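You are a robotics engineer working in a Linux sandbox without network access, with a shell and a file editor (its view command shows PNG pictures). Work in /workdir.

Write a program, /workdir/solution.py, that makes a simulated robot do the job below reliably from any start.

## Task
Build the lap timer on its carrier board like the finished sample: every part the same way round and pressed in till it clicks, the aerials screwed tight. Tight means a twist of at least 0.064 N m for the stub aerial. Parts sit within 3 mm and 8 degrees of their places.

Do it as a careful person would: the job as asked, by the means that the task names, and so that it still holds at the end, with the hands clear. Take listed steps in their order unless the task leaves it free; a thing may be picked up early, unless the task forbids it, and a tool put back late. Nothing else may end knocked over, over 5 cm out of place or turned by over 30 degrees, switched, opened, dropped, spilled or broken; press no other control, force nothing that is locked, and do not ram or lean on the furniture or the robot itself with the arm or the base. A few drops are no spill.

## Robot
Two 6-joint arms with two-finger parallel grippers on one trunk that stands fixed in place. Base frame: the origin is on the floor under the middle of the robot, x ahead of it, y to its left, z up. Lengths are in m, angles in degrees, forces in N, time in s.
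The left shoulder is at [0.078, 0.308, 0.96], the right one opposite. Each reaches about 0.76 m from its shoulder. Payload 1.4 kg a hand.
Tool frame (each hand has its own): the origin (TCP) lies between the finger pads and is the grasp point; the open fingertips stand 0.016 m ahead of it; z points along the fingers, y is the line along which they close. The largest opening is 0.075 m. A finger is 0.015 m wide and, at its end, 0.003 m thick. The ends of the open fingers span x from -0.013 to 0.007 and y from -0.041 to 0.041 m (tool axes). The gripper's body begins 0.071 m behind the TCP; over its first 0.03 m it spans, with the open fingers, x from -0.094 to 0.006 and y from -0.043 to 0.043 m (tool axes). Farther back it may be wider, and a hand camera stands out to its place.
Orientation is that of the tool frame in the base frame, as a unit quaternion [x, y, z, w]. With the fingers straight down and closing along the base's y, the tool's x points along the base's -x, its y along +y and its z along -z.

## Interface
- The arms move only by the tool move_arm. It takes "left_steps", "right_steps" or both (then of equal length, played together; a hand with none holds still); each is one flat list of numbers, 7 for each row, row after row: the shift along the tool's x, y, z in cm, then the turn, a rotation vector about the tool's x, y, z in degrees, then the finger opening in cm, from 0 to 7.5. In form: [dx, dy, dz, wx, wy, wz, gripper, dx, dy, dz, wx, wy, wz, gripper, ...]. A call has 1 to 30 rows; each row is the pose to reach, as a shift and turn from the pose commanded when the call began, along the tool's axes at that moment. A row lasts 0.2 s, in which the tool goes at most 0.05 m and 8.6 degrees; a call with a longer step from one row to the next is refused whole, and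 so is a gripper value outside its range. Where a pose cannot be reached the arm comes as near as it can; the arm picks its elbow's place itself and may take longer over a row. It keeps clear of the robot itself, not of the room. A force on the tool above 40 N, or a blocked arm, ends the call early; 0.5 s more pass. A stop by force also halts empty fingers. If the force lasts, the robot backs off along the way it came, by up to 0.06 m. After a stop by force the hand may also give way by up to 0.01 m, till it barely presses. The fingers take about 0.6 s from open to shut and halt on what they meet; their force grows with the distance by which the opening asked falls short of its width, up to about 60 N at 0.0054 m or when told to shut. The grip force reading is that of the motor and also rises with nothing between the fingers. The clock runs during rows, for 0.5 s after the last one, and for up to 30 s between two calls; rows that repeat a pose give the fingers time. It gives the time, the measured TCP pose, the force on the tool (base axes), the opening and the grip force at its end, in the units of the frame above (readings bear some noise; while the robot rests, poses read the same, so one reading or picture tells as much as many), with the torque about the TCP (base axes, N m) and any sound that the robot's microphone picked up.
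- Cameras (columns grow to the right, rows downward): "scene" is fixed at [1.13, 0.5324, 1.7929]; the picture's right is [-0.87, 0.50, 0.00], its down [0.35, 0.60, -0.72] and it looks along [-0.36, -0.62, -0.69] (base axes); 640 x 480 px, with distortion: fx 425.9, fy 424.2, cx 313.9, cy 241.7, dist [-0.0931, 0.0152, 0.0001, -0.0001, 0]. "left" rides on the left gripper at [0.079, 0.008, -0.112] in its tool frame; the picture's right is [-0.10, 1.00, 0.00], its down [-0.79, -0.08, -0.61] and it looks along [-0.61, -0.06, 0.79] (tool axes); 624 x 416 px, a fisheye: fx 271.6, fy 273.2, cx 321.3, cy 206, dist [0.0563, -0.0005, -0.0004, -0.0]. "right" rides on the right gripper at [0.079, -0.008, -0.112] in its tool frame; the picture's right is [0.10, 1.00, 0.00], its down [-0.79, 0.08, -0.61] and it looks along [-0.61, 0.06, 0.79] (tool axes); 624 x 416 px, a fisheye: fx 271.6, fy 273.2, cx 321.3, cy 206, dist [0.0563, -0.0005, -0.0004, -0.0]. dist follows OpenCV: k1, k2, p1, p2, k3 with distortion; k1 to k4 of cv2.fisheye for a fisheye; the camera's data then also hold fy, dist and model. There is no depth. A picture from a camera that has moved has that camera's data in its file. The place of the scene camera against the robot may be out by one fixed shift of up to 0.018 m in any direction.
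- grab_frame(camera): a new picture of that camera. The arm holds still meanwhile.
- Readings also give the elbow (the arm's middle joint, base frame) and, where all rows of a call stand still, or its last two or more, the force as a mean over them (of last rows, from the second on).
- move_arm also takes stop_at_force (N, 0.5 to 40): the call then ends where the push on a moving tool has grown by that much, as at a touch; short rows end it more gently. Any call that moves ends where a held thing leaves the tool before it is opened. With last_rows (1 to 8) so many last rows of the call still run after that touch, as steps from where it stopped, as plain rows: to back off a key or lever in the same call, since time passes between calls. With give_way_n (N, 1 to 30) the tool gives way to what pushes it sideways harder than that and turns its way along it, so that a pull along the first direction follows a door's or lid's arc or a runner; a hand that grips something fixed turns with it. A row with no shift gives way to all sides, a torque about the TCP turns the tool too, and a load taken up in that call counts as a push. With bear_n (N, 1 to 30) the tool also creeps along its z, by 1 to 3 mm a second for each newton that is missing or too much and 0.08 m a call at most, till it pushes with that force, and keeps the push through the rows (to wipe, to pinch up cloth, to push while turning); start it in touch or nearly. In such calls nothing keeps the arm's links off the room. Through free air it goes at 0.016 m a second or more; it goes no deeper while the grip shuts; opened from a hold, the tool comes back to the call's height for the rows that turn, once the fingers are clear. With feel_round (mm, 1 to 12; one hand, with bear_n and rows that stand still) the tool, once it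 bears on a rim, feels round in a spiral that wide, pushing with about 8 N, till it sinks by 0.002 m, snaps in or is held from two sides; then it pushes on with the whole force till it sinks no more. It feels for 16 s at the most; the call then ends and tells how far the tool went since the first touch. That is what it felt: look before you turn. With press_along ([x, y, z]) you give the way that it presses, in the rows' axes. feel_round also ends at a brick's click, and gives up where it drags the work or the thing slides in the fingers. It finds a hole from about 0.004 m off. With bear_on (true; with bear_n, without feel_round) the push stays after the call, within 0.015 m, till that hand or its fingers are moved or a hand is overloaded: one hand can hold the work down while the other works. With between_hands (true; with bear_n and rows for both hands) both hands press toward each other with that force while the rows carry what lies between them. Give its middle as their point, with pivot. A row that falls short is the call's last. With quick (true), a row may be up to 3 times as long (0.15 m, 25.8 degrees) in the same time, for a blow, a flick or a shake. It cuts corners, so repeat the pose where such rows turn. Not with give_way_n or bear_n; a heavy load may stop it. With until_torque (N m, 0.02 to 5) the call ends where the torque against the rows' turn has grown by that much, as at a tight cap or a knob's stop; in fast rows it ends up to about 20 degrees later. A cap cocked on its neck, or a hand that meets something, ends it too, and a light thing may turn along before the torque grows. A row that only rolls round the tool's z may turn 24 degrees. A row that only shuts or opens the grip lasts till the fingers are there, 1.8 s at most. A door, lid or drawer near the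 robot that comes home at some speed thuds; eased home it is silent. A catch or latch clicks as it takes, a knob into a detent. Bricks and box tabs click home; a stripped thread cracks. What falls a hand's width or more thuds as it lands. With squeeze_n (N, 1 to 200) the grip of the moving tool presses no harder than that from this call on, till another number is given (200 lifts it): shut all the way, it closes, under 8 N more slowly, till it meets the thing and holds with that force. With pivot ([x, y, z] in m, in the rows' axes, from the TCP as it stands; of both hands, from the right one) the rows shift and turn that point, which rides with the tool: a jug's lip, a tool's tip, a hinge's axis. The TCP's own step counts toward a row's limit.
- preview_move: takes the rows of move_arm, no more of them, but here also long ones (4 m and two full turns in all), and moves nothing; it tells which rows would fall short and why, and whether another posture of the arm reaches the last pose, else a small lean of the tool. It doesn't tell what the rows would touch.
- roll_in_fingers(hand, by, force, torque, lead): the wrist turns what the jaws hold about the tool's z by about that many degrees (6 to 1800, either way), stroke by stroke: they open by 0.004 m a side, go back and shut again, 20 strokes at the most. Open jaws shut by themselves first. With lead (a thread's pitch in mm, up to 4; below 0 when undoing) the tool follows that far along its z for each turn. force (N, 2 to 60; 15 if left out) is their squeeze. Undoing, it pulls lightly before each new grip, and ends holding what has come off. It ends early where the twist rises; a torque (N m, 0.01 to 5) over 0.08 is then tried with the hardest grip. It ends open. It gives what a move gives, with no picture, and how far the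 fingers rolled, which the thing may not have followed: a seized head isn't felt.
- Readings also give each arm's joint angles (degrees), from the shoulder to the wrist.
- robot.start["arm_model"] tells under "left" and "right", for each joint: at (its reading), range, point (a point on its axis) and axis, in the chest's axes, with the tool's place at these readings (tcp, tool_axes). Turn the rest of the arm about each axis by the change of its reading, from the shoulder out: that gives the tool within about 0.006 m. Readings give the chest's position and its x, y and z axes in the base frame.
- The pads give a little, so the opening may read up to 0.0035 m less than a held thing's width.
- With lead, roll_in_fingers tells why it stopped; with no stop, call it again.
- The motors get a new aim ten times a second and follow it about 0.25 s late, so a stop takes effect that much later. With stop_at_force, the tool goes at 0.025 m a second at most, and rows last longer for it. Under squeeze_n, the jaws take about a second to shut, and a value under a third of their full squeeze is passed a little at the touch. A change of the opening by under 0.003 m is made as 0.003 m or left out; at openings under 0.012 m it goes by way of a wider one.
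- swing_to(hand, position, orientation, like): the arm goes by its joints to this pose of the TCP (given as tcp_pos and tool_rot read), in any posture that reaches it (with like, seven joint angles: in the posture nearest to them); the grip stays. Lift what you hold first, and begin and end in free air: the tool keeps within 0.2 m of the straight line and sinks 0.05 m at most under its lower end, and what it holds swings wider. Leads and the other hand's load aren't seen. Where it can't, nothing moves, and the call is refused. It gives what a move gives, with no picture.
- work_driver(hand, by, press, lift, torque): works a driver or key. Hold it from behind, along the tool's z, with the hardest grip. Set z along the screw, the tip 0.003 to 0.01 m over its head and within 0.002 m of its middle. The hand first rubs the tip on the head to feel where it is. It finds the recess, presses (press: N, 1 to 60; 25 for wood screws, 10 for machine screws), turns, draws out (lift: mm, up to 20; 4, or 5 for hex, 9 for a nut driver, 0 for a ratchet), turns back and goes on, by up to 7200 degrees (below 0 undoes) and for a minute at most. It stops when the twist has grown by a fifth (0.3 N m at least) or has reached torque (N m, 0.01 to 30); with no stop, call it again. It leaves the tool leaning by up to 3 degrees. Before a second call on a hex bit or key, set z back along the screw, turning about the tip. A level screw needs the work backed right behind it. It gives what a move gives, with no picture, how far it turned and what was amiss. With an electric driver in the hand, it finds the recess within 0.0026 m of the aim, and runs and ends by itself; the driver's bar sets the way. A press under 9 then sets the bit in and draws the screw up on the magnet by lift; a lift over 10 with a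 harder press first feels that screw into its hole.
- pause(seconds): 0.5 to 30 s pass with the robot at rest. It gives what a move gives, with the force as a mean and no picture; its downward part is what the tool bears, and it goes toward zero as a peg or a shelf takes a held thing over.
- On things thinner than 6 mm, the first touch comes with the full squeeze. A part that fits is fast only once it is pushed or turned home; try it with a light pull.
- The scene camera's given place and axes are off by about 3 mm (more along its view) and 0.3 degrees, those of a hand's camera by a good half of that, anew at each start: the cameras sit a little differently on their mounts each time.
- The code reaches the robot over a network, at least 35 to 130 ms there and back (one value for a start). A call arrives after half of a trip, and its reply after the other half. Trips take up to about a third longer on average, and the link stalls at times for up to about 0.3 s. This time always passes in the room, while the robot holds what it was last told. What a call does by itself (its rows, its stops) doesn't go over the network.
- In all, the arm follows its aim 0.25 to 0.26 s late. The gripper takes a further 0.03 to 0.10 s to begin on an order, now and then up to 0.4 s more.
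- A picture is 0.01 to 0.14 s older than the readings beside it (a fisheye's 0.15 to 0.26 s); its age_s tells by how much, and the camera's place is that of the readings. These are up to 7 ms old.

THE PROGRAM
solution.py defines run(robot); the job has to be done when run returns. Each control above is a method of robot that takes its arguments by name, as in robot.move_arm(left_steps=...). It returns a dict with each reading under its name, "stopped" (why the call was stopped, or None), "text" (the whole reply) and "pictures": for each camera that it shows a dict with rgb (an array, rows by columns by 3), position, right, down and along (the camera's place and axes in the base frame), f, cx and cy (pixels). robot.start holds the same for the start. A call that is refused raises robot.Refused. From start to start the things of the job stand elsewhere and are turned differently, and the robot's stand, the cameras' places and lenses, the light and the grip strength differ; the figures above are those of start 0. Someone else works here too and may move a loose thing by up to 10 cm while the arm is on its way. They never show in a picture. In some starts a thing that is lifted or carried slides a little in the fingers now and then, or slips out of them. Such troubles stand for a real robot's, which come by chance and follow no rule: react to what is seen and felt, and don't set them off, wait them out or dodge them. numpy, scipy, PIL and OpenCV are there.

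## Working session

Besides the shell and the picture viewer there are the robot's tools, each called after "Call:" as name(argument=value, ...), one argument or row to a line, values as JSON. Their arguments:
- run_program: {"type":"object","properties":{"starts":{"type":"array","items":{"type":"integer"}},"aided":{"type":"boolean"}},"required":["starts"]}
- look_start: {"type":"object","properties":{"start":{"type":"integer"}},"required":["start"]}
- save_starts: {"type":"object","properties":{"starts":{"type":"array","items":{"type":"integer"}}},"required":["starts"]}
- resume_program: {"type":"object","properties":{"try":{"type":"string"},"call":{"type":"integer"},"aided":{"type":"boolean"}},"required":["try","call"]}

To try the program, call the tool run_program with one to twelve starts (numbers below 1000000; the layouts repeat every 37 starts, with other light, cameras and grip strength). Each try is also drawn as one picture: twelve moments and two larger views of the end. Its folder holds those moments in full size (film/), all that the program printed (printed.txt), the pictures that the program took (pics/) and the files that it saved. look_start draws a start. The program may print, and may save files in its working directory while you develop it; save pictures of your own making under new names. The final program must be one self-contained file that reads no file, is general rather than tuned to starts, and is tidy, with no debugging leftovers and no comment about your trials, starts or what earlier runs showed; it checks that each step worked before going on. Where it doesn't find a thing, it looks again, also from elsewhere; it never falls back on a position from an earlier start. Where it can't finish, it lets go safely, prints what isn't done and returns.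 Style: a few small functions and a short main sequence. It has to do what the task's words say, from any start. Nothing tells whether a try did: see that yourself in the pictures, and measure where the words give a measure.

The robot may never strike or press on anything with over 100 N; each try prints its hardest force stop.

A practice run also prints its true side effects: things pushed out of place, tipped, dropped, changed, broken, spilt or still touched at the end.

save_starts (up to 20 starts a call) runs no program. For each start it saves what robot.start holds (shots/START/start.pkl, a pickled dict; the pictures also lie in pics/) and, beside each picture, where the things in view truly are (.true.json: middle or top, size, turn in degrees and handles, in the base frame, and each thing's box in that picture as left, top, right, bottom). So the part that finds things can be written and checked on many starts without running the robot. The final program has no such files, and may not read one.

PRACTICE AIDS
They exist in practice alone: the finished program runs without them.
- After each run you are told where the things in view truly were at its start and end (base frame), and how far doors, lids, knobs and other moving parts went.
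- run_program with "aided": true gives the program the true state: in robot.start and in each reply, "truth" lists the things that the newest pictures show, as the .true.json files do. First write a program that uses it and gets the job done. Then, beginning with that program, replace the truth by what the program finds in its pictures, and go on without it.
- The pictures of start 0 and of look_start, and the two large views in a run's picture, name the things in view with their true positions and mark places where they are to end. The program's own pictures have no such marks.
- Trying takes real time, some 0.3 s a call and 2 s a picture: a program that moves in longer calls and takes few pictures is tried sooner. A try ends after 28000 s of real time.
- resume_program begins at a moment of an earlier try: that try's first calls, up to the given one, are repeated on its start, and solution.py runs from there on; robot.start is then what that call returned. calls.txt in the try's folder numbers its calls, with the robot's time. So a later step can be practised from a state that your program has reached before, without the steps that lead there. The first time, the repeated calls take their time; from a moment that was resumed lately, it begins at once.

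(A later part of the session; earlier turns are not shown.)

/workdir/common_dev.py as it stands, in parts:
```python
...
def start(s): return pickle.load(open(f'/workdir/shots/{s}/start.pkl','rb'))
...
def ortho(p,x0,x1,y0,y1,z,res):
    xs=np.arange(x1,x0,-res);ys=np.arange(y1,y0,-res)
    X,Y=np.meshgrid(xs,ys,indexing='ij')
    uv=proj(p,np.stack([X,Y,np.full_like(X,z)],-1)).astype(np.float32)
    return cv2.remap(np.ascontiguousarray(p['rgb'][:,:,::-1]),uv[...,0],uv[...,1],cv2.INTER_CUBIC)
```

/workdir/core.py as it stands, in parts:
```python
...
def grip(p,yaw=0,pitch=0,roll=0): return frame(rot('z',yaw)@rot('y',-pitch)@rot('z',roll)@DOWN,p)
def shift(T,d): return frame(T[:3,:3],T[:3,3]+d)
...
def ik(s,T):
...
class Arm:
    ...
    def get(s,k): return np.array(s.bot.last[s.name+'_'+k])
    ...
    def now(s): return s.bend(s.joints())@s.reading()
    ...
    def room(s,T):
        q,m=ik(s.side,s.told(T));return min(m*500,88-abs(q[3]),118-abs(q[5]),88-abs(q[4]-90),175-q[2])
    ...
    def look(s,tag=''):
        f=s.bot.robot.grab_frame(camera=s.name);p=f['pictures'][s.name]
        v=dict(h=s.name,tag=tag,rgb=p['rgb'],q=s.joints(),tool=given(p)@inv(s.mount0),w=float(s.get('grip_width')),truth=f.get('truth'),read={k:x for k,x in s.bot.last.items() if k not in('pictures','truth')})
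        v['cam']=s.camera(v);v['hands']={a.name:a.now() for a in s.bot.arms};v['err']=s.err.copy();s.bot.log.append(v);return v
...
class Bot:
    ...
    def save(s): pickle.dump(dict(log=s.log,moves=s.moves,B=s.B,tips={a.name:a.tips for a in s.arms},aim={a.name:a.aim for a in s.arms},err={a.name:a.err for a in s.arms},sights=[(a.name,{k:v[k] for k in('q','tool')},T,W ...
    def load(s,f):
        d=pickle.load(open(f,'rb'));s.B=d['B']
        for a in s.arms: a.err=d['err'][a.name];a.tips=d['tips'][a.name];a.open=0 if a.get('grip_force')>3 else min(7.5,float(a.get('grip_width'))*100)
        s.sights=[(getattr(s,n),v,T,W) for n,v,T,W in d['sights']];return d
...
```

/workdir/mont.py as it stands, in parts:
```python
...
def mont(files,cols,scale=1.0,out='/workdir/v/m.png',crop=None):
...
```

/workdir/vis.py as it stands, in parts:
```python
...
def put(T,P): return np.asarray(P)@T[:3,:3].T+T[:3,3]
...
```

```bash
cd /workdir; cat vis.py; cat bmodel.py; cat pm0.py; cat ba.py
```

```text
import numpy as np, cv2
from scipy.spatial.transform import Rotation as Rot
cv2.setNumThreads(1)
inv=np.linalg.inv
F32=np.float32
def rot(axis,deg): return Rot.from_euler(axis,deg,degrees=True).as_matrix()
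def frame(R=np.eye(3),p=(0,0,0)):
    T=np.eye(4);T[:3,:3]=R;T[:3,3]=p;return T
def step(x): return frame(Rot.from_rotvec(x[3:]).as_matrix(),x[:3])
def gap(A,B):
    D=inv(A)@B;return np.r_[D[:3,3],Rot.from_matrix(D[:3,:3]).as_rotvec()]
def put(T,P): return np.asarray(P)@T[:3,:3].T+T[:3,3]
def blur(a,s): return cv2.GaussianBlur(a,(0,0),s)
class Lens:
    def __init__(s,p):
        s.f=np.array([p['f'],p['fy']]);s.c=np.array([p['cx'],p['cy']]);s.k=p['dist'];s.h,s.w=p['rgb'].shape[:2]
        px=np.stack(np.meshgrid(np.arange(s.w),np.arange(s.h)),-1)
        sub=np.array([[-1,-3],[3,-1],[1,3],[-3,1]])/8
        s.rays=np.ascontiguousarray(np.moveaxis(s.ray(px[:,:,None]+sub),-1,0),F32)
        s.ok=np.linalg.norm((px-s.c)/s.f,axis=-1)<1.15
    def bend(s,t):
        k=s.k;t2=t*t;return t*(1+t2*(k[0]+t2*(k[1]+t2*(k[2]+t2*k[3]))))
    def pixel(s,P):
        r=np.hypot(P[...,0],P[...,1])+1e-12
        return P[...,:2]*(s.bend(np.arctan2(r,P[...,2]))/r)[...,None]*s.f+s.c
    def ray(s,px):
        u=(np.asarray(px)-s.c)/s.f;r=np.linalg.norm(u,axis=-1,keepdims=True)+1e-12
        ts=np.linspace(0,1.6,3000);t=np.interp(r,s.bend(ts),ts)
        return np.concatenate([u/r*np.sin(t),np.cos(t)],-1)
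def prism(poly,z0,z1,side,top=None,T=None,bottom=None):
    a=np.array(poly,float);b=np.roll(a,-1,0);n=(b-a)[:,::-1]*[1,-1];n/=np.linalg.norm(n,axis=1,keepdims=True)
    N=np.r_[[[0,0,1],[0,0,-1]],np.c_[n,0*n[:,0]]];d=np.r_[z1,-z0,(n*a).sum(1)]/1000
    if np.ptp(a,axis=0).max()>30: a=np.concatenate([a+(b-a)*u for u in np.arange(0,1,.1)])
    V=np.r_[np.c_[a,0*a[:,0]+z0],np.c_[a,0*a[:,0]+z1]]/1000
    C=np.array([top or side,bottom or side]+[side]*len(n),F32)
    return moved((N,d,V,C),T) if T is not None else (N,d,V,C)
def moved(s,T):
    N=s[0]@T[:3,:3].T;return N,s[1]+N@T[:3,3],put(T,s[2]),s[3]
def box(x,y,sx,sy,*a,**k): return prism(np.array([[1,1],[-1,1],[-1,-1],[1,-1]])*[sx/2,sy/2]+[x,y],*a,**k)
def rod(x,y,d,*a,n=14,ph=0,**k):
    t=(np.arange(n)+ph)*2*np.pi/n;return prism(np.c_[np.cos(t),np.sin(t)]*d/2+[x,y],*a,**k)
def cast(lens,bodies,roi):
    """bodies: [(solids, pose in the camera)]; gives face index and inverse range per sample, and the faces' data"""
    x0,y0,x1,y1=roi;rays=lens.rays[:,y0:y1,x0:x1]
    face=np.zeros(rays.shape[1:],np.int32);near=np.zeros(rays.shape[1:],F32);k=1;cols=[np.zeros((1,3),F32)];own=[[-1]];nor=[np.zeros((1,3))]
    for b,(solids,T) in enumerate(bodies):
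        R=T[:3,:3];o=-R.T@T[:3,3]
        st=np.cumsum([0]+[len(s[2]) for s in solids[:-1]])
        px=lens.pixel(put(T,np.concatenate([s[2] for s in solids])))-[x0,y0]
        lo=np.maximum(np.minimum.reduceat(px,st)-1,0).astype(int);hi=np.minimum(np.maximum.reduceat(px,st)+2.5,[x1-x0,y1-y0]).astype(int)
        for (N,d,V,C),(a,c),(e,g) in zip(solids,lo,hi):
            if e>a and g>c:
                m=d-N@o;ent=np.flatnonzero(m<0)
                if len(ent):
                    S=((N@R.T)/m[:,None]).astype(F32)@rays[:,c:g,a:e].reshape(3,-1)
                    Se=S[ent];sin=Se.min(0);nv=near[c:g,a:e]
                    hit=(sin>S[m>=0].max(0))&(sin>nv.ravel());h3=hit.reshape(nv.shape)
                    nv[h3]=sin[hit];face[c:g,a:e][h3]=k+ent[Se[:,hit].argmin(0)]
            k+=len(d);cols.append(C);own.append([b]*len(d));nor.append(N)
    return face,near,np.concatenate(cols),np.concatenate(own),np.concatenate(nor)
def bounds(lens,solids,T,pad):
    px=lens.pixel(put(T,np.concatenate([s[2] for s in solids])))
    a=np.clip(px.min(0)-pad,0,[lens.w-8,lens.h-8]).astype(int);b=np.clip(px.max(0)+pad,a+8,[lens.w,lens.h]).astype(int)
    return a[0],a[1],b[0],b[1]
def mean4(a): return (a[:,:,0]+a[:,:,1]+a[:,:,2]+a[:,:,3])*F32(.25)
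def paint(I,face,cols,kind,use,sig,C=None,field=5):
    """The drawing in the colours that suit the picture best: one for each kind of face, shaded smoothly on the large ones."""
    g=kind[face];n=kind.max()+1
    if C is None:
        C=np.zeros((n,3),F32);C[kind]=cols
        m=use&(g.min(2)>0)
        if m.any(): C*=np.clip(I[m].mean(0)/(mean4(C[g])[m].mean(0)+1),.6,1.8).mean()
        m=use&(g.max(2)==0)
        C[0]=np.median(I[m],0) if m.any() else 120
    gi=g[use].ravel();cnt=np.bincount(gi,minlength=n)
    big=[k for k in np.flatnonzero(cnt>12000) if k]+[0]
    cover=[blur(mean4((g==k).astype(F32)),sig) for k in big]
    for it in range(2):
        R=blur(mean4(C[g]),sig);E=I-R
        for m in cover:
            w=m**4*use;s=field*sig
            R+=m[...,None]*blur(E*w[...,None],s)/(blur(w,s)+.01)[...,None]
        if it==0:
            E=np.clip(I-R,-50,50)[use]
            C=C+np.stack([np.bincount(gi,np.repeat(E[:,c],4),n) for c in range(3)],1).astype(F32)/(cnt[:,None]+20).astype(F32)
    return R,C
def kinds(cols,nor,own):
    key=np.c_[own,cols,np.round(nor*1.4)]
    return np.unique(key,axis=0,return_inverse=True)[1].ravel()
def weigh(E,R):
    e=blur((E*E).sum(2),1.5)
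    return 1/(1+e/500)**2
def system(lens,rgb,bodies,roi,sig,C=None,mask=None):
    x0,y0,x1,y1=roi
    face,near,cols,own,nor=cast(lens,bodies,roi);kind=kinds(cols,nor,own)
    use=lens.ok[y0:y1,x0:x1].copy()
    if mask is not None: use&=mask[y0:y1,x0:x1]
    I=rgb[y0:y1,x0:x1].astype(F32)
    I=blur(I,np.sqrt(sig*sig-.45))
    R,C=paint(I,face,cols,kind,use,sig,C);E=I-R
    close=cv2.dilate(np.where(own[face]==0,near,0).max(2),np.ones((3,3),np.uint8),iterations=int(sig+.6))
    gx,gy=[cv2.Sobel(R,-1,a,1-a,scale=1/8) for a in(1,0)]
    front=cv2.dilate(np.where(own[face]>0,near,0).max(2),np.ones((3,3),np.uint8),iterations=int(sig+1.2))
    m=use&(close>front*.985)&((gx*gx+gy*gy).sum(2)>9)
    P=lens.rays[:,y0:y1,x0:x1][:,m].mean(2).T/close[m][:,None]
    return dict(P=P,m=m,gx=gx[m],gy=gy[m],E=E,w=weigh(E,R)[m],R=R,I=I,C=C,face=face,kind=kind,cols=cols,use=use)
def motion(lens,T,P):
    Q=put(inv(T),P);u=lens.pixel(put(T,Q))
    return np.stack([(lens.pixel(put(T@step(d),Q))-u)*1e5 for d in np.eye(6)*1e-5],-1)
def align(lens,rgb,solids,T,others=(),prior=None,sigs=(2,2,1.3,1.3,.9,.9,.9),mask=None,pad=8):
    C=None;T0=T
    for sig in sigs:
        roi=bounds(lens,solids,T,pad)
        s=system(lens,rgb,[(solids,T),*others],roi,sig,C,mask);C=s['C']
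        if len(s['P'])<20: return T,None,s
        D=motion(lens,T,s['P']);gx,gy,E,w=s['gx'],s['gy'],s['E'][s['m']],s['w']
        u,v=D[:,0],D[:,1]
        a,b,c=(gx*gx).sum(1)*w,(gx*gy).sum(1)*w,(gy*gy).sum(1)*w
        H=u.T@(a[:,None]*u+b[:,None]*v)+v.T@(b[:,None]*u+c[:,None]*v)
        g=-(u.T@((gx*E).sum(1)*w)+v.T@((gy*E).sum(1)*w))
        k=1/(60*sig)**2;H*=k;g*=k
        W=prior if prior is not None else np.diag([1/.02**2]*3+[1/.1**2]*3)
        x=np.linalg.solve(H+W,g+W@gap(T,T0));T=T@step(x)
    s['roi']=roi;s['x']=x
    return T,H,s
def snap(lens,rgb,solids,T,reach,size,mask,W):
    """Coarse fit: patches of the drawing are sought in the picture."""
    from scipy.optimize import least_squares
    roi=x0,y0,x1,y1=bounds(lens,solids,T,4)
    face,near,cols,own,nor=cast(lens,[(solids,T)],roi);cols[0]=(170,140,90)
    R=blur(mean4(cols[face]),1.2);I=cv2.copyMakeBorder(blur(rgb.astype(F32),1),*[reach]*4,cv2.BORDER_REPLICATE)
    R=R-blur(R,5);I=I-blur(I,5)
    near=near.mean(2);ok=(mask&lens.ok)[y0:y1,x0:x1]
    P=[];U=[]
    for y in range(0,y1-y0-size+1,size//2):
        for x in range(0,x1-x0-size+1,size//2):
            t=R[y:y+size,x:x+size];cy,cx=y+size//2,x+size//2
            if face[cy,cx].min()==0 or ok[y:y+size,x:x+size].mean()<.85 or t.std()<8: continue
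            sc=cv2.matchTemplate(I[y0+y:y0+y+size+2*reach,x0+x:x0+x+size+2*reach],t,cv2.TM_CCOEFF_NORMED)
            _,best,_,at=cv2.minMaxLoc(sc)
            if best>.45:
                px=np.array([x0+cx,y0+cy]);P.append(lens.ray(px)/near[cy,cx]);U.append(px+at-reach)
    if len(P)<5: return T,0
    Q=put(inv(T),np.array(P));U=np.array(U)
    x=np.zeros(6)
    for fs in (reach/4,1.5):
        x=least_squares(lambda x:np.r_[(lens.pixel(put(T@step(x),Q))-U).ravel(),W*x],x,loss='cauchy',f_scale=fs,x_scale=[.01]*3+[.05]*3).x
    T=T@step(x)
    return T,int((np.linalg.norm(lens.pixel(put(T,Q))-U,axis=1)<2.5).sum())
def hull(P,colour):
    from scipy.spatial import ConvexHull
    P=np.array(P,float)/1000;e=np.unique(ConvexHull(P).equations.round(6),axis=0)
    return e[:,:3],-e[:,3],P,np.array([colour]*len(e),F32)
from vis import *
PCB=(38,100,62);BASE=(68,70,84);RIM=(190,188,186);WALL=(112,110,110);INNER=(75,73,73);HOLE=(45,45,45);SILK=(190,205,200);BLK=(34,32,38);RED=(175,42,42);GRN=(60,160,70);GOLD=(170,135,45);GREY=(100,98,108);TEXT=(115,150,132)
def socket(x,y,sx,sy,z=0,h=6.8,w=1.5):
    S=[box(x+s*(sx-w)/2,y,w,sy,z,z+h,WALL,RIM) for s in(1,-1)]+[box(x,y+s*(sy-w)/2,sx-2*w,w,z,z+h,WALL,RIM) for s in(1,-1)]
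    for N,d,V,C in S: C[2:][N[2:,:2]@(V.mean(0)[:2]*1000-[x,y])<-.5]=INNER
    return S+[box(x,y,sx-w,sy-w,z,z+.3,HOLE)]
def outline(x,y,sx,sy,w=.6):
    return [box(x+s*sx/2,y,w,sy,0,.05,SILK) for s in(1,-1)]+[box(x,y+s*sy/2,sx,w,0,.05,SILK) for s in(1,-1)]
def bay(x,y,sx,sy,d,l,s): return socket(x+d,y,8.05,l+3.6)+socket(x-d,y,8.05,s+3.6)+outline(x,y,sx+3,sy+3)+[box(x,y,4.5,min(sy-3,29),0,.05,TEXT)]
def board():
    S=[box(0,0,140.6,219.6,-2,0,PCB),box(0,0,146.3,225.6,-7.7,-2,BASE)]
    for y in(-81,-27,27,81): S+=bay(30,y,28,24,10,18,11)+[rod(58,y,11,0,5.9,GOLD,n=6,ph=.5),rod(58,y,5.5,0,10.8,GOLD,n=10)]
    S+=bay(-32,4,48,22,19,16,10)+bay(-10,-44,26,40,9,26,14)+bay(-10,-93,24,20,8,15,9)
    S+=socket(58,54,12.6,14.6)+socket(58,-54,13.6,13.6)
    for y,c in((-32,RED),(-61,GRN)): S+=[box(-50,y,11.8,11.8,0,4.8,c),rod(-50,y,3.9,0,8.5,BLK,n=8)]
    S+=[box(-50,-93,12.8,12.8,0,6.7,GREY),rod(-50,-93,6,0,16,WALL,n=10)]
    for x in(-14,-50):
        S+=[box(x,68,19,72,0,1.8,BLK),box(x,33.6,19,3.2,0,13.8,BLK,RED),box(x,102.4,19,3.2,0,13.8,BLK)]
        S+=[box(x+a*10.9,68+b*23.7,2.7,7.6,0,10.8,BLK) for a in(1,-1) for b in(1,-1)]
        S+=[box(x,53.2,2.3,9.6,0,1.9,RED),box(x,53.2,9.6,2.3,0,1.9,RED)]
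    S+=[rod(a*66,b*105.5,6,0,1.5,WALL,n=8) for a in(1,-1) for b in(1,-1)]
    for x,y,sx,sy in [(45,54,4,15),(45,-54,3.5,19),(-62,-32,5,18),(-62,-61,4.5,19),(-64,-91,5,19),(-66,67,4.5,52)]: S.append(box(x,y,sx,sy,0,.05,TEXT))
    return S
from vis import *
from bmodel import *
PIN=(22,22,22);WHITE=(190,190,195);CAN=(150,148,152);CANS=(125,115,105)
def module(g,sx,sy,d,l,s,c):
    z=g['hh'];return [box(d,0,g['hw'],l,0,z,PIN),box(-d,0,g['hw'],s,0,z,PIN),box(0,0,sx,sy,z,z+g['pt'],c),box(g['wx'],0,g['ww'],g['wl'],z,z+g['pt']+.2,WHITE)]
def receiver(g): return module(g,g['sx'],g['sy'],10,18,11,(25,25,28))+[box(g['cx'],0,g['cl'],g['cw'],8,g['h'],CANS,CAN),box(g['ox'],0,g['ol'],g['ow'],8,g['h']+.1,(200,90,35))]
def processor(g): return module(g,g['sx'],g['sy'],19,16,10,(25,95,50))+socket(g['a'],0,8.05,g['al'],8.1,g['sh'])+socket(g['b'],0,8.05,g['bl'],8.1,g['sh'])+[box(g['ux'],0,g['ul'],g['uw'],8,g['uh'],CANS,CAN),box(g['kx'],0,g['ks'],g['ks'],8,9,PIN)]
def logger(g): return module(g,g['sx'],g['sy'],8,15,9,(70,35,115))+[box(g['cx'],0,g['cl'],g['cw'],8,g['h'],CANS,(120,120,128)),box(g['ox'],0,g['ol'],g['ow'],8,g['h']+.1,(80,45,150))]
def display(g): return module(g,g['sx'],g['sy'],9,26,14,(22,50,120))+[box(g['cx'],0,g['cl'],g['cw'],8,g['h'],(25,22,22),(22,22,28))]
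def power(g): return module(g,g['sx'],g['sy'],8,15,9,(135,28,25))+[box(g['cx'],k*g['fp'],g['cl'],g['fw'],8,g['h'],(75,12,12),(140,32,28)) for k in range(-2,3)]+[box(g['cx'],0,g['cl'],g['fp']*4,8,g['fb'],(50,8,8))]
def buzzer(g): return [box(0,0,g['px'],g['py'],0,g['hh'],(23,22,22)),rod(0,0,g['d'],g['hh'],g['h'],(38,35,36),(42,42,46),n=20),rod(0,0,g['dd'],g['hh'],g['h']+.1,(95,95,102),n=8)]
def fuse(g): return [box(0,0,g['px'],g['py'],0,g['hh'],(32,32,34)),box(0,0,g['sx'],g['sy'],g['hh'],g['h'],(190,150,25))]
def cell(g):
    T=frame(rot('x',90));return [rod(0,0,g['d'],-32.5,g['r'],(60,125,185),T=T,n=16),rod(0,0,g['d2'],g['r'],g['e'],(175,30,35),T=T,n=16),rod(0,0,g['bd'],0,g['be'],CAN,T=T,n=8)]
def aerial(g): return [rod(0,0,g['nd'],0,g['nh'],(190,145,50),bottom=(90,60,20),n=12),rod(0,0,g['d'],g['nh'],g['h'],(32,31,34),n=14),rod(0,0,g['td'],g['nh'],g['th'],(32,31,34),n=14)]
def cap(g): return [rod(0,0,g['d'],0,g['h'],g['c'],tuple(x+10 for x in g['c']),n=20)]
M=dict(hh=6.4,hw=4.5,pt=1.6)
PM={'video receiver module':(receiver,dict(M,sx=28,sy=24,wx=11.66,ww=3.3,wl=20,cx=-2.05,cl=21.3,cw=22.1,h=15,ox=4.4,ol=5,ow=17)),
'green processor module':(processor,dict(M,sx=48,sy=22,wx=19,ww=4.15,wl=16.4,a=8,al=17.7,b=-8,bl=11.7,sh=6.8,ux=-20.1,ul=6.8,uw=8.3,uh=10.8,kx=.4,ks=8.7)),
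'purple logger module':(logger,dict(M,sx=24,sy=22,wx=9.3,ww=3.3,wl=18.7,cx=-2.16,cl=16.5,cw=20.8,h=13,ox=-2,ol=11,ow=13.1)),
'blue display module':(display,dict(M,sx=26,sy=40,wx=10.6,ww=3.1,wl=28.5,cx=-2.3,cl=20,cw=38.9,h=14)),
'red power module':(power,dict(M,sx=24,sy=20,wx=9.1,ww=3.3,wl=16.6,cx=-3,cl=17.2,fp=3.53,fw=1.15,h=16,fb=10)),
'round buzzer':(buzzer,dict(px=10,py=10,hh=6.8,d=16,h=17,dd=3.3)),
'yellow fuse':(fuse,dict(px=9,py=11,hh=6.8,sx=12,sy=14,h=20)),
'round cell':(cell,dict(d=18,d2=18.1,r=21.4,e=31.7,bd=7,be=33)),
'stub aerial':(aerial,dict(nd=11.4,nh=8.15,d=13,h=47.6,td=7.5,th=50)),
'red cap':(cap,dict(d=14,h=11,c=(170,30,30))),'green cap':(cap,dict(d=14,h=11,c=(45,140,60))),'knob':(cap,dict(d=19,h=15,c=(120,110,105)))}
SOL={k:f(g) for k,(f,g) in PM.items()}
def slide(lens,rgb,S,T,reach,mask=None):
    x0,y0,x1,y1=roi=bounds(lens,S,T,4)
    face,near,cols,own,nor=cast(lens,[(S,T)],roi)
    I=cv2.copyMakeBorder(rgb,*[reach]*4,cv2.BORDER_REPLICATE)[y0:y1+2*reach,x0:x1+2*reach].astype(F32)
    cols[0]=np.median(I.reshape(-1,3),0);R=blur(mean4(cols[face]),1)
    sc=cv2.matchTemplate(blur(I,.7),R,cv2.TM_CCOEFF_NORMED);_,best,_,at=cv2.minMaxLoc(sc)
    r=np.linalg.norm(T[:3,3]);return frame(T[:3,:3],lens.ray(lens.pixel(T[:3,3])+at-reach)*r),best
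def overlay(lens,rgb,S,T,others=(),k=4,pad=10):
    x0,y0,x1,y1=roi=bounds(lens,S,T,pad)
    face,near,cols,own,nor=cast(lens,[(S,T),*others],roi);cols[0]=(170,140,100)
    R=mean4(cols[face]).astype(np.uint8);I=rgb[y0:y1,x0:x1]
    return np.ascontiguousarray(cv2.resize(np.vstack([I,R])[:,:,::-1],None,fx=k,fy=k,interpolation=cv2.INTER_CUBIC))
from vis import *
def view_terms(lens,rgb,fn,g,keys,T,others,mask,sig=.9,h=.25):
    S=fn(g);roi=bounds(lens,S,T,8);C=None
    for _ in range(4): s=system(lens,rgb,[(S,T),*others],roi,sig,C,mask);C=s['C']
    m=s['m'];D=motion(lens,T,s['P'])
    Jp=-(s['gx'][:,:,None]*D[:,None,0]+s['gy'][:,:,None]*D[:,None,1]).reshape(-1,6)
    col=C[s['kind']].copy();face0=s['face']
    x0,y0,x1,y1=roi
    def img(gg):
        f=cast(lens,[(fn(gg),T),*others],roi)[0];return f
    J=[]
    for k in keys:
        a=img({**g,k:g[k]+h});b=img({**g,k:g[k]-h})
        ch=a!=b;d=np.zeros(a.shape+(3,),F32);d[ch]=col[a[ch]]-col[b[ch]]
        J.append(blur(mean4(d),sig)[m].ravel()/(2*h))
    J=np.c_[Jp,np.array(J).T].astype(float);w=np.repeat(s['w'],3);E=s['E'][m].ravel()
    return J.T@(J*w[:,None])/54**2,J.T@(E*w)/54**2,s['w'].mean()
def refine(fn,g,keys,views,iters=3,damp=1.,pool=None,h=.25):
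    """views: dicts with lens,rgb,T,others,mask,(prior,T0)"""
    g=dict(g)
    for it in range(iters):
        A=np.eye(len(keys))*damp;b=np.zeros(len(keys));st=[];ws=[]
        for v in views:
            H,r,w=view_terms(v['lens'],v['rgb'],fn,g,keys,v['T'],v.get('others',()),v.get('mask'),h=h);ws.append(w)
            W=v.get('prior',np.diag([1/.02**2]*3+[1/.1**2]*3));rp=r[:6]+(W@gap(v['T'],v['T0']) if 'T0' in v else 0)
            Hi=inv(H[:6,:6]+W);X=H[6:,:6]@Hi
            A+=H[6:,6:]-X@H[:6,6:];b+=r[6:]-X@rp;st.append((Hi,H[:6,6:],rp))
        d=np.clip(np.linalg.solve(A,b)*1.3,-1,1)
        for k,x in zip(keys,d): g[k]=round(float(g[k]+x),2)
        for v,(Hi,B,rp) in zip(views,st): v['T']=v['T']@step(Hi@(rp-B@d))
        print(it,'w',np.mean(ws).round(3),'step',np.abs(d).max().round(2),np.abs(d).mean().round(3),flush=True)
    print({k:g[k] for k in keys})
    return g
```

```bash
cd /workdir; cat solution.py; cat common_dev.py dv.py sh.py mont.py; ls runs; ls shots/33 shots/33/pics; cat shots/33/pics/*scene*.true.json | head -c 2500
```

```text
import sys; sys.path.insert(0,'/workdir')
from core import *
from pm0 import *
def run(robot):
    b=Bot(robot);d=b.load('/workdir/runs/007_start33/log.pkl');L,R=b.arms
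    try: go(b,L,R,d)
    finally: b.save()
def pose(b,T):
    return gap(np.eye(4),inv(b.B)@T)*U
def go(b,L,R,d):
    name='video receiver module';S=SOL[name];I=R.mount()@d['log'][9]['fits'][0][1]@frame(p=[-.0007,0,.0003])
    K=lambda dz,dx=0,dy=0: b.B@frame(p=[.03+dx/1e3,-.027+dy/1e3,dz/1000])
    R.go(K(50)@inv(I),K(9)@inv(I),tag='hover',hold=2,squeeze_n=60)
    def see():
        v=R.look('hover');O=[(S,inv(R.mount())@I)]
        m=R.mask(v['w']*1e3);T,n=snap(R.lens,v['rgb'],b.solids,inv(v['cam'])@b.B,20,32,m,np.r_[[100]*3,[20]*3]);T,H,r=align(R.lens,v['rgb'],b.solids,T,O,mask=m,sigs=(2,1.5,1.1,.9,.9));v['board']=T;v['cam']=b.B@inv(T)
        Q,H=R.fit(v,S,v['cam']@inv(R.mount())@I,np.r_[3,3,3,.5,2,.5],[(b.solids,b.B)]);print('OWN',pose(b,Q)-[30,-27,0,0,0,0],'rigid',pose(b,v['cam']@inv(R.mount())@I)-[30,-27,0,0,0,0])
        return Q
    Q=see();J=inv(R.now())@Q
    def at(): return (pose(b,R.now()@J)-[30,-27,0,0,0,0])[[0,1,2,5]]
    off=np.array([-.0007,-.001,0]);rng=np.random.default_rng(1)
    for dx,dy,yaw in[(-1,-.3,0),(-2.5,0,0),(3,0,0),(4,1,0),(1,-.3,0)]:
        A=R.told(shift(K(6.8,dx,dy)@frame(rot('z',yaw))@inv(J),off))
        R.go(shift(A,[0,0,.012]),raw=True,hold=0)
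        R.go(shift(A,[0,0,-.003]),R.loaded(shift(A,[0,0,-.003]),J[:3,3],[0,0,-1.5,0,0,0]),raw=True,v=.004,hold=0);p=at();F=R.get('contact_force');print('land',p,F);see()
        off=off+(K(0,dx,dy)-R.now()@J)[:3,3]*[.3,.3,0];A=R.reading()
        R.go(R.loaded(A,J[:3,3],[0,0,-8,0,0,0]),raw=True,v=.008,w=3,hold=0);p1=at();F1=R.get('contact_force')
        R.go(R.loaded(A,J[:3,3],[0,0,-24,0,0,0]),raw=True,v=.008,w=3,hold=0);h=b.last.get('heard')
        print((dx,dy,yaw),'land',p,F[2],'8N',p1,F1[2],'24N',at(),R.get('contact_force'),h,flush=True);see()
        R.go(A,R.loaded(A,J[:3,3],[0,0,9 if h else 3,0,0,0]),raw=True,v=.015,w=5,hold=0)
        if h and not b.last.get('heard'): R.go(R.loaded(A,J[:3,3],[0,0,13,0,0,0]),raw=True);print('  second pull',b.last.get('heard'))
import json,pickle,numpy as np
def truth(s):
    T={}
    for c in ['scene','left','right']:
        for t in json.load(open(f'/workdir/shots/{s}/pics/000_{c}.true.json'))['things']:
            T[(t['name'],tuple(t['centre']))]=t
    return list(T.values())
def start(s): return pickle.load(open(f'/workdir/shots/{s}/start.pkl','rb'))
import cv2
def proj(p,P):
    d=np.asarray(P,float)-np.asarray(p['position'])
    x=d@np.asarray(p['right']);y=d@np.asarray(p['down']);z=d@np.asarray(p['along'])
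    k=p['dist']
    if p['model']=='fisheye':
        r=np.hypot(x,y)+1e-12;t=np.arctan2(r,z);t2=t*t
        s=t*(1+t2*(k[0]+t2*(k[1]+t2*(k[2]+t2*k[3]))))/r
        u,v=x*s,y*s
    else:
        x=x/z;y=y/z;r2=x*x+y*y;s=1+r2*(k[0]+r2*(k[1]+r2*k[4]))
        u=x*s+2*k[2]*x*y+k[3]*(r2+2*x*x);v=y*s+k[2]*(r2+2*y*y)+2*k[3]*x*y
    return np.stack([u*p['f']+p['cx'],v*p['fy']+p['cy']],-1)
def ortho(p,x0,x1,y0,y1,z,res):
    xs=np.arange(x1,x0,-res);ys=np.arange(y1,y0,-res)
    X,Y=np.meshgrid(xs,ys,indexing='ij')
    uv=proj(p,np.stack([X,Y,np.full_like(X,z)],-1)).astype(np.float32)
    return cv2.remap(np.ascontiguousarray(p['rgb'][:,:,::-1]),uv[...,0],uv[...,1],cv2.INTER_CUBIC)
from core import *
from mont import mont
import common_dev
LENS=Lens(common_dev.start(0)['pictures']['left'])
def plane_view(v,T,a0,a1,b0,b1,res,gamma=1,gridmm=10):
    """view on the plane of T's x (right) and y (up), mm"""
    A,Bb=np.meshgrid(np.arange(a0,a1,res),np.arange(b1,b0,-res))
    uv=LENS.pixel(put(inv(v['cam'])@T,np.stack([A,Bb,0*A],-1)/1000)).astype(F32)
    im=cv2.remap(np.ascontiguousarray(v['rgb'][:,:,::-1]),uv[...,0],uv[...,1],cv2.INTER_CUBIC)
    im=(255*(im/255.)**gamma).astype(np.uint8)
    if gridmm:
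        for a in range(int(np.ceil(a0/gridmm))*gridmm,int(a1),gridmm):
            for b in range(int(np.ceil(b0/gridmm))*gridmm,int(b1),gridmm):
                cv2.circle(im,(int((a-a0)/res),int((b1-b)/res)),2 if a==0 or b==0 else 1,(0,255,255) if a%50==0 and b%50==0 else (255,255,0),-1)
    return im
def zoom(v,P,half,size=300,up=(0,0,1),cam=None):
    """pinhole close-up on world point P, half-width in m"""
    C=v['cam'] if cam is None else cam;z=np.array(P)-C[:3,3];z/=np.linalg.norm(z);x=np.cross(z,up);x/=np.linalg.norm(x);y=np.cross(x,z)
    h=half*1000;return plane_view(dict(v,cam=C),frame(np.stack([x,y,-z],1),P),-h,h,-h,h,2*h/size,gridmm=0)[:size,:size]
from dv import *
from pm0 import *
import sys
def load(r): 
    import glob
    return pickle.load(open(sorted(glob.glob(f'runs/{int(r):03d}_*/log.pkl'))[0],'rb'))
def crop(v,T,half=45,k=3):
    x,y=LENS.pixel(T[:3,3]).round().astype(int);im=cv2.copyMakeBorder(v['rgb'][:,:,::-1],half,half,half,half,0)[max(y,0):y+2*half,max(x,0):x+2*half]
    im=cv2.resize(im,(2*half*k,2*half*k),interpolation=cv2.INTER_CUBIC);return (255*(im/255.)**.75).astype(np.uint8)
import sys,cv2,numpy as np
def mont(files,cols,scale=1.0,out='/workdir/v/m.png',crop=None):
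    ims=[]
    for f in files:
        im=cv2.imread(f) if isinstance(f,str) else f
        if crop: im=im[crop[1]:crop[3],crop[0]:crop[2]]
        if scale!=1: im=cv2.resize(im,None,fx=scale,fy=scale,interpolation=cv2.INTER_CUBIC if scale>1 else cv2.INTER_AREA)
        im=np.ascontiguousarray(im)
        if isinstance(f,str): cv2.putText(im,f.split('/')[-1][:-4],(3,12),0,0.45,(0,255,255),1)
        ims.append(im)
    H=max(i.shape[0] for i in ims);W=max(i.shape[1] for i in ims)
    ims=[cv2.copyMakeBorder(i,0,H-i.shape[0],0,W-i.shape[1],0) for i in ims]
    while len(ims)%cols: ims.append(np.zeros_like(ims[0]))
    cv2.imwrite(out,np.vstack([np.hstack(ims[i:i+cols]) for i in range(0,len(ims),cols)]))
if __name__=='__main__':
    mont(sys.argv[3:],int(sys.argv[1]),float(sys.argv[2]))
003_start0
004_start33
005_start33
006_start33
007_start33
008_start33
009_start33
010_start33
011_start33
012_start33
013_start33
014_start33
015_start12
015_start33
016_start33
017_start33
018_start33
019_start33
shots/33:
pics
start.pkl

shots/33/pics:
000_left.json
000_left.png
000_left.true.json
000_right.json
000_right.png
000_right.true.json
000_scene.json
000_scene.png
000_scene.true.json
{"time_s": 0.0, "things": [{"name": "video receiver module", "centre": [0.314, -0.233, 0.771], "size": [0.024, 0.028, 0.015], "yaw": -94.0, "tilt": 17, "foot_top_z": [0.759, 0.782], "box": [369, 255, 380, 262]}, {"name": "video receiver module", "centre": [0.358, -0.408, 0.774], "size": [0.024, 0.028, 0.015], "yaw": 173.0, "tilt": 0, "foot_top_z": [0.766, 0.781], "box": [334, 230, 343, 237]}, {"name": "video receiver module", "centre": [0.287, -0.142, 0.768], "size": [0.024, 0.028, 0.015], "yaw": 138.0, "tilt": 0, "foot_top_z": [0.76, 0.775], "box": [392, 268, 400, 276]}, {"name": "video receiver module",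 "centre": [0.456, -0.221, 0.768], "size": [0.024, 0.028, 0.015], "yaw": -109.0, "tilt": 0, "foot_top_z": [0.76, 0.775], "box": [334, 268, 343, 276]}, {"name": "green processor module", "centre": [0.317, -0.06, 0.768], "size": [0.022, 0.048, 0.015], "yaw": 112.0, "tilt": 0, "foot_top_z": [0.76, 0.775], "box": [395, 285, 410, 296]}, {"name": "purple logger module", "centre": [0.339, -0.112, 0.767], "size": [0.022, 0.024, 0.013], "yaw": 141.0, "tilt": 0, "foot_top_z": [0.76, 0.773], "box": [384, 280, 392, 287]}, {"name": "blue display module", "centre": [0.481, -0.159, 0.767], "size": [0.04, 0.026, 0.014], "yaw": -42.0, "tilt": 0, "foot_top_z": [0.76, 0.774], "box": [334, 281, 348, 291]}, {"name": "red power module", "centre": [0.321, -0.528, 0.768], "size": [0.02, 0.024, 0.016], "yaw": -116.0, "tilt": 0, "foot_top_z": [0.76, 0.776], "box": [329, 212, 336, 218]}, {"name": "round buzzer", "centre": [0.313, -0.37, 0.775], "size": [0.016, 0.016, 0.017], "yaw": -96.0, "tilt": 0, "foot_top_z": [0.766, 0.783], "box": [352, 233, 357, 239]}, {"name": "yellow fuse", "centre": [0.351, -0.474, 0.766], "size": [0.014, 0.012, 0.02], "yaw": 56.0, "tilt": 90, "foot_top_z": [0.76, 0.772], "box": [329, 224, 334, 228]}, {"name": "round cell", "centre": [0.388, 0.275, 0.779], "size": [0.065, 0.018, 0.018], "yaw": 176.0, "tilt": 0, "foot_top_z": [0.77, 0.788], "box": [439, 364, 464, 378]}, {"name": "round cell", "centre": [0.312, 0.124, 0.769], "size": [0.065, 0.018, 0.018], "yaw": -21.0, "tilt": 0, "foot_top_z": [0.76, 0.778], "box": [428, 323, 452, 331]}, {"name": "stub aerial", "centre": [0.449, 0.167, 0.776], "size": [0.013, 0.013, 0.05], "yaw": 152.0, "tilt": 90, "foot_top_z": [0.769, 0.784], "box": [406, 344, 412, 360]}, {"name": "stub aerial", "centre": [0.416, 0.173, 0.776], "size": [0.013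, 0.013, 0.05], "yaw": 37.0, "tilt": 90, "foot_top_z": [0.769, 0.784], "box": [410
```

View /workdir/start0/pics/000_scene.png

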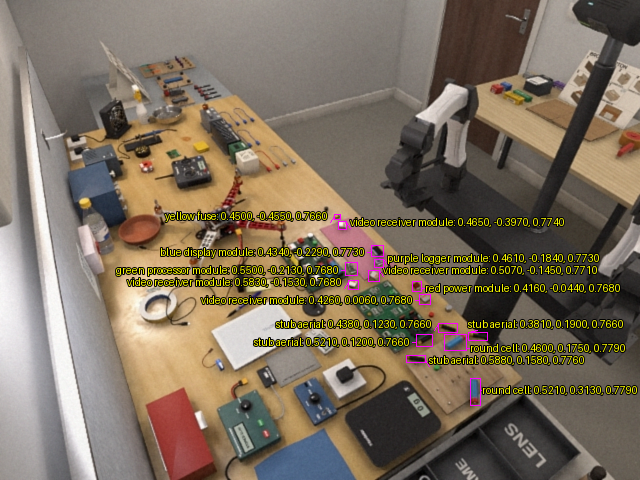

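```bash
cd /workdir; ls runs/007_start33 runs/007_start33/pics | head -60; python mont.py 2 1 shots/33/pics/000_left.png shots/33/pics/000_right.png shots/12/pics/000_left.png shots/12/pics/000_right.png
```

```text
runs/007_start33:
calls.txt
film
film.png
log.pkl
pics
printed.txt
solution.py

runs/007_start33/pics:
000_left.json
000_left.png
000_right.json
000_right.png
000_scene.json
000_scene.png
002_right.json
002_right.png
005_right.json
005_right.png
007_right.json
007_right.png
011_left.json
011_left.png
014_left.json
014_left.png
016_left.json
016_left.png
020_right.json
020_right.png
026_right.json
026_right.png
028_right.json
028_right.png
030_right.json
030_right.png
034_right.json
034_right.png
035_left.json
035_left.png
037_right.json
037_right.png
038_left.json
038_left.png
```

View /workdir/v/m.png

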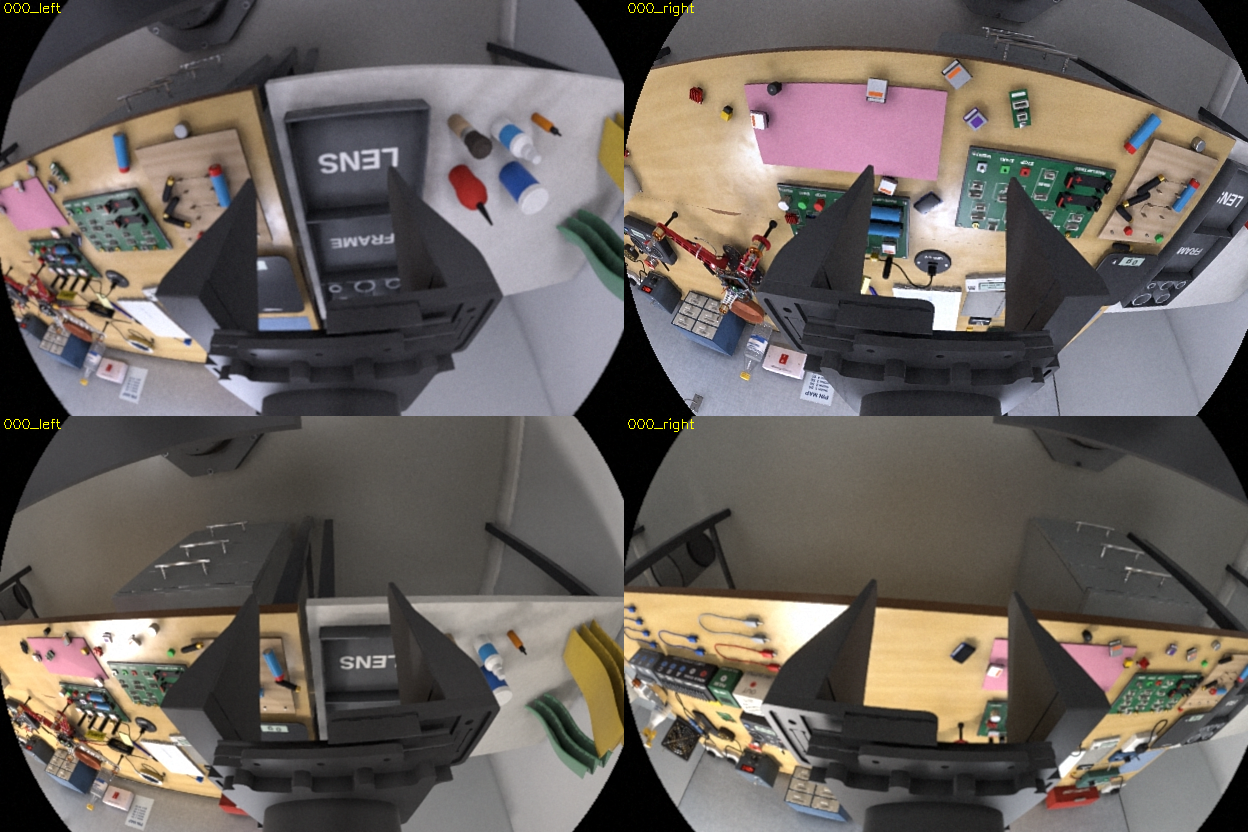

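```bash
cd /workdir; cat boards.json | head -c 1500; echo; cat > t12.py <<'E'
from common_dev import *
from mont import mont
import json
B=json.load(open('boards.json'))
ims=[]
for s in (12,33,14,3):
    p=start(s)['pictures']['scene'];b=B[str(s)] if isinstance(B,dict) else B[s]
    im=ortho(p,b[0]-.25,b[0]+.25,b[1]-.75,b[1]+.5,.765,.002)
    for dx in np.arange(-.2,.21,.1):
        for dy in np.arange(-.7,.5,.1): cv2.circle(im,(int((.5-dy)/.002),int((.25-dx)/.002)),1,(255,255,0),-1)
    cv2.putText(im,f'{s} {b}',(3,12),0,.45,(0,255,255),1);ims.append(im)
mont(ims,2)
E
python t12.py
```

```text
{"0": [0.556, -0.008000000000000007], "1": [0.506, -0.014000000000000012], "2": [0.43999999999999995, -0.05399999999999999], "3": [0.494, 0.10000000000000003], "4": [0.496, 0.03600000000000003], "5": [0.498, 0.14], "6": [0.494, 0.08000000000000002], "7": [0.61, 0.038000000000000034], "8": [0.556, -0.0040000000000000036], "9": [0.44999999999999996, 0.07800000000000001], "10": [0.6, -0.006000000000000005], "11": [0.602, 0.15200000000000002], "12": [0.61, 0.03600000000000003], "13": [0.494, -0.064], "14": [0.6599999999999999, 0.04200000000000004], "15": [0.596, 0.04800000000000004], "16": [0.586, 0.08200000000000002], "17": [0.596, -0.010000000000000009], "18": [0.508, 0.04999999999999999], "19": [0.44999999999999996, 0.14600000000000002], "20": [0.602, -0.0040000000000000036], "21": [0.556, -0.019999999999999962], "22": [0.542, 0.040000000000000036], "23": [0.604, -0.02799999999999997], "24": [0.594, -0.006000000000000005], "25": [0.604, 0.0040000000000000036], "26": [0.546, 0.030000000000000027], "27": [0.502, 0.08600000000000002], "28": [0.56, 0.10400000000000004], "29": [0.44799999999999995, 0.038000000000000034], "30": [0.5619999999999999, -0.07400000000000001], "31": [0.602, 0.055999999999999994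], "32": [0.608, 0.08000000000000002], "33": [0.44399999999999995, 0.0020000000000000018], "34": [0.606, -0.068], "35": [0.596, 0.14], "36": [0.548, -0.064]}
```

View /workdir/v/m.png

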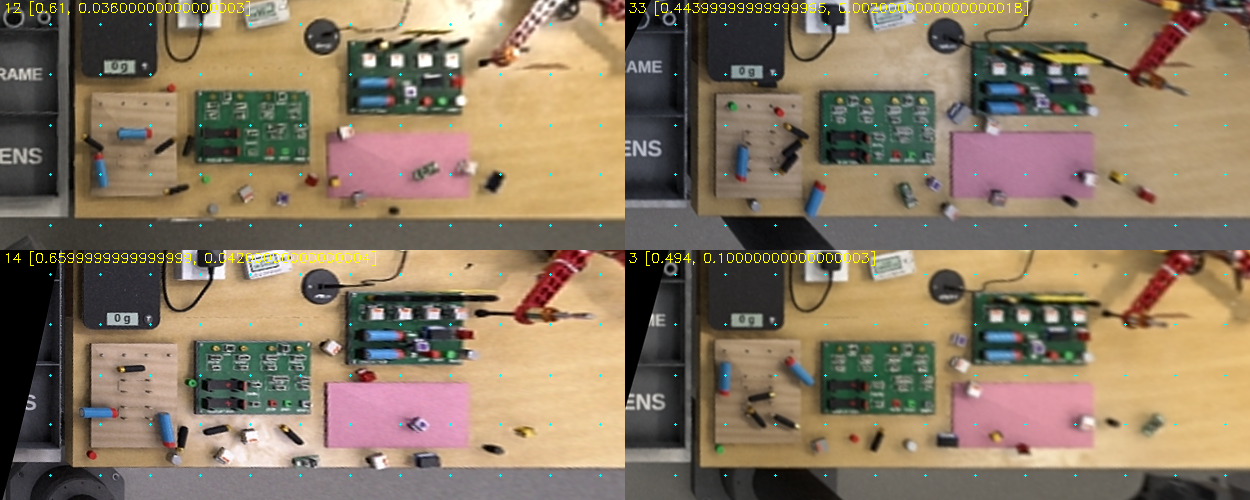

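```bash
cd /workdir; cat > solution.py <<'E'
import sys; sys.path.insert(0,'/workdir')
from core import *
def run(robot):
    b=Bot(robot);L,R=b.arms
    try:
        b.start();go(b,L,R)
    finally: b.save()
def go(b,L,R):
    for yaw,pitch,at,h0 in [(60,20,(-.04,-.25),.035),(60,50,(-.04,-.25),.04),(60,60,(-.04,-.25),.06),(50,72,(-.04,-.25),.085),(70,-30,(-.08,-.36),.035),(70,-42,(-.08,-.36),.05),(70,-55,(-.08,-.36),.07)]:
        T=grip(put(b.B,[*at,0])*[1,1,0]+[0,0,.766+h0],yaw,pitch);print('pitch',pitch,'room',R.room(T),ik(-1,T))
        R.go(shift(T,[0,0,.05]),T,g=1.3)
        out=[]
        for k in range(1,14):
            R.go(shift(T,[0,0,-.005*k]),hold=0,v=.01);z=R.now()[2,3]*1e3-766;F=R.get('contact_force')
            out.append((round(h0*1e3-5*k),round(z,1),round(F[2],1)))
            if z-(h0*1e3-5*k)>14: break
        print(out,flush=True);R.look('probe')
        R.go(shift(T,[0,0,.06]))
E
echo
```

```text
(no output)
```

Call:
run_program(
  starts=[3],
)

```text
start 3: the program ran to its end; ended at 97 s after 91 calls; force stops 0; side effects: none; picture: runs/020_start3/film.png
truly, at the start (base frame, m): video receiver module middle [0.415, -0.304, 0.774], turned 77.0 degrees; video receiver module middle [0.481, -0.082, 0.774], turned -109.0 degrees; video receiver module middle [0.528, -0.06, 0.768], turned -31.0 degrees; video receiver module middle [0.367, 0.216, 0.768], turned 17.0 degrees; green processor module middle [0.408, -0.446, 0.768], turned -134.0 degrees; purple logger module middle [0.577, -0.06, 0.767], turned -16.0 degrees; blue display module middle [0.376, -0.036, 0.767], turned -93.0 degrees; red power module middle [0.36, -0.184, 0.773], turned 105.0 degrees; round buzzer middle [0.413, -0.363, 0.769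], turned -140.0 degrees; yellow fuse middle [0.387, -0.131, 0.772], turned -152.0 degrees; round cell middle [0.517, 0.263, 0.779], turned 44.0 degrees; round cell middle [0.501, 0.408, 0.779], turned 177.0 degrees; stub aerial middle [0.416, 0.288, 0.776], turned 154.0 degrees; stub aerial middle [0.424, 0.344, 0.778], turned 129.0 degrees; stub aerial middle [0.465, 0.336, 0.776], turned -168.0 degrees; stub aerial middle [0.376, 0.1, 0.766], turned 156.0 degrees
truly, at the end (base frame, m): video receiver module middle [0.415, -0.304, 0.774], turned 77.0 degrees; video receiver module middle [0.481, -0.082, 0.774], turned -109.0 degrees; video receiver module middle [0.528, -0.06, 0.768], turned -31.0 degrees; video receiver module middle [0.367, 0.216, 0.768], turned 17.0 degrees; green processor module middle [0.408, -0.446, 0.768], turned -134.0 degrees; purple logger module middle [0.577, -0.06, 0.767], turned -16.0 degrees; blue display module middle [0.376, -0.036, 0.767], turned -93.0 degrees; red power module middle [0.359, -0.184, 0.773], turned 105.0 degrees; round buzzer middle [0.413, -0.363, 0.769], turned -140.0 degrees; yellow fuse middle [0.387, -0.131, 0.772], turned -152.0 degrees; round cell middle [0.517, 0.263, 0.779], turned 44.0 degrees; round cell middle [0.501, 0.408, 0.779], turned 177.0 degrees; stub aerial middle [0.416, 0.288, 0.776], turned 154.0 degrees; stub aerial middle [0.424, 0.344, 0.778], turned 129.0 degrees; stub aerial middle [0.465, 0.336, 0.776], turned -168.0 degrees; stub aerial middle [0.376, 0.1, 0.766], turned 156.0 degrees
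  54.56,  77.86,  68.47, 112.05, -44.55]), np.float64(0.07862498247834354))
[(30, np.float64(30.7), np.float64(2.4)), (25, np.float64(25.0), np.float64(0.9)), (20, np.float64(21.0), np.float64(0.8)), (15, np.float64(16.1), np.float64(1.7)), (10, np.float64(13.1), np.float64(2.3)), (5, np.float64(12.5), np.float64(5.6)), (0, np.float64(12.3), np.float64(3.4)), (-5, np.float64(11.7), np.float64(6.7))]
pitch -42 room 3.782547035101615 (array([ 23.54,  63.17,  65.48,  83.17, 119.02, -38.03]), np.float64(0.05165632161155442))
  t=83.0/121/7 p=[ -82.02 -360.9    95.8 ] lag=[-2.32 -0.99 47.24] F=[0.5 0.8 0.8] M=[-0.01  0.02  0.  ] w=0.0133 gf=0.0 {'right hand out of reach, approached as far as the arm can': 'row 2 (row 2: joint 4 at its end (1 is at the shoulder); short by 0.002 m and 3.0 degrees)'}
[(45, np.float64(45.8), np.float64(-1.5)), (40, np.float64(41.8), np.float64(0.8)), (35, np.float64(33.8), np.float64(0.6)), (30, np.float64(30.9), np.float64(3.5)), (25, np.float64(25.7), np.float64(1.3)), (20, np.float64(21.4), np.float64(2.8)), (15, np.float64(19.5), np.float64(3.0)), (10, np.float64(19.3), np.float64(3.5)), (5, np.float64(18.7), np.float64(5.5)), (0, np.float64(18.7), np.float64(7.8))]
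  t=94.0/135/7 p=[ -81.77 -362.62   77.94] lag=[ -1.54  -2.52 -30.55] F=[1.6 0.3 0.3] M=[-0.03 -0.05 -0.01] w=0.0133 gf=0.1 {'right hand out of reach, approached as far as the arm can': 'row 4 (row 4: joint 4 at its end (1 is at the shoulder); short by 0.028 m and 0.0 degrees)'}
pitch -55 room -14.666286942366852 (array([ 25.13,  73.7 ,  50.17, 101.47, 125.31, -29.73]), np.float64(0.0258196151970701))
  t=94.9/136/7 p=[ -83.62 -362.73   77.75] lag=[-3.93 -2.75  8.41] F=[ 1.   0.3 -0.4] M=[ 0.01 -0.01  0.  ] w=0.0133 gf=0.0 {'right hand out of reach, approached as far as the arm can': 'row 1 (row 1: joint 4 at its end (1 is at the shoulder); short by 0.02 m and 6.0 degrees)'}
  t=95.9/137/7 p=[ -83.73 -362.81   78.61] lag=[-4.07 -2.87 14.31] F=[-6.8 -5.3  1.9] M=[ 0.09 -0.04 -0.02] w=0.0133 gf=0.1 {'right hand out of reach, approached as far as the arm can': 'row 1 (row 1: joint 4 at its end (1 is at the shoulder); short by 0.006 m and 6.0 degrees)'}
[(65, np.float64(80.2), np.float64(1.9))]
  t=96.9/139/7 p=[ -85.53 -363.81   78.41] lag=[ -5.39  -3.64 -50.94] F=[ 1.5  0.4 -0.9] M=[0.05 0.05 0.01] w=0.0133 gf=0.0 {'right hand out of reach, approached as far as the arm can': 'row 1 (row 1: joint 4 at its end (1 is at the shoulder); short by 0.024 m and 6.0 degrees)'}
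```

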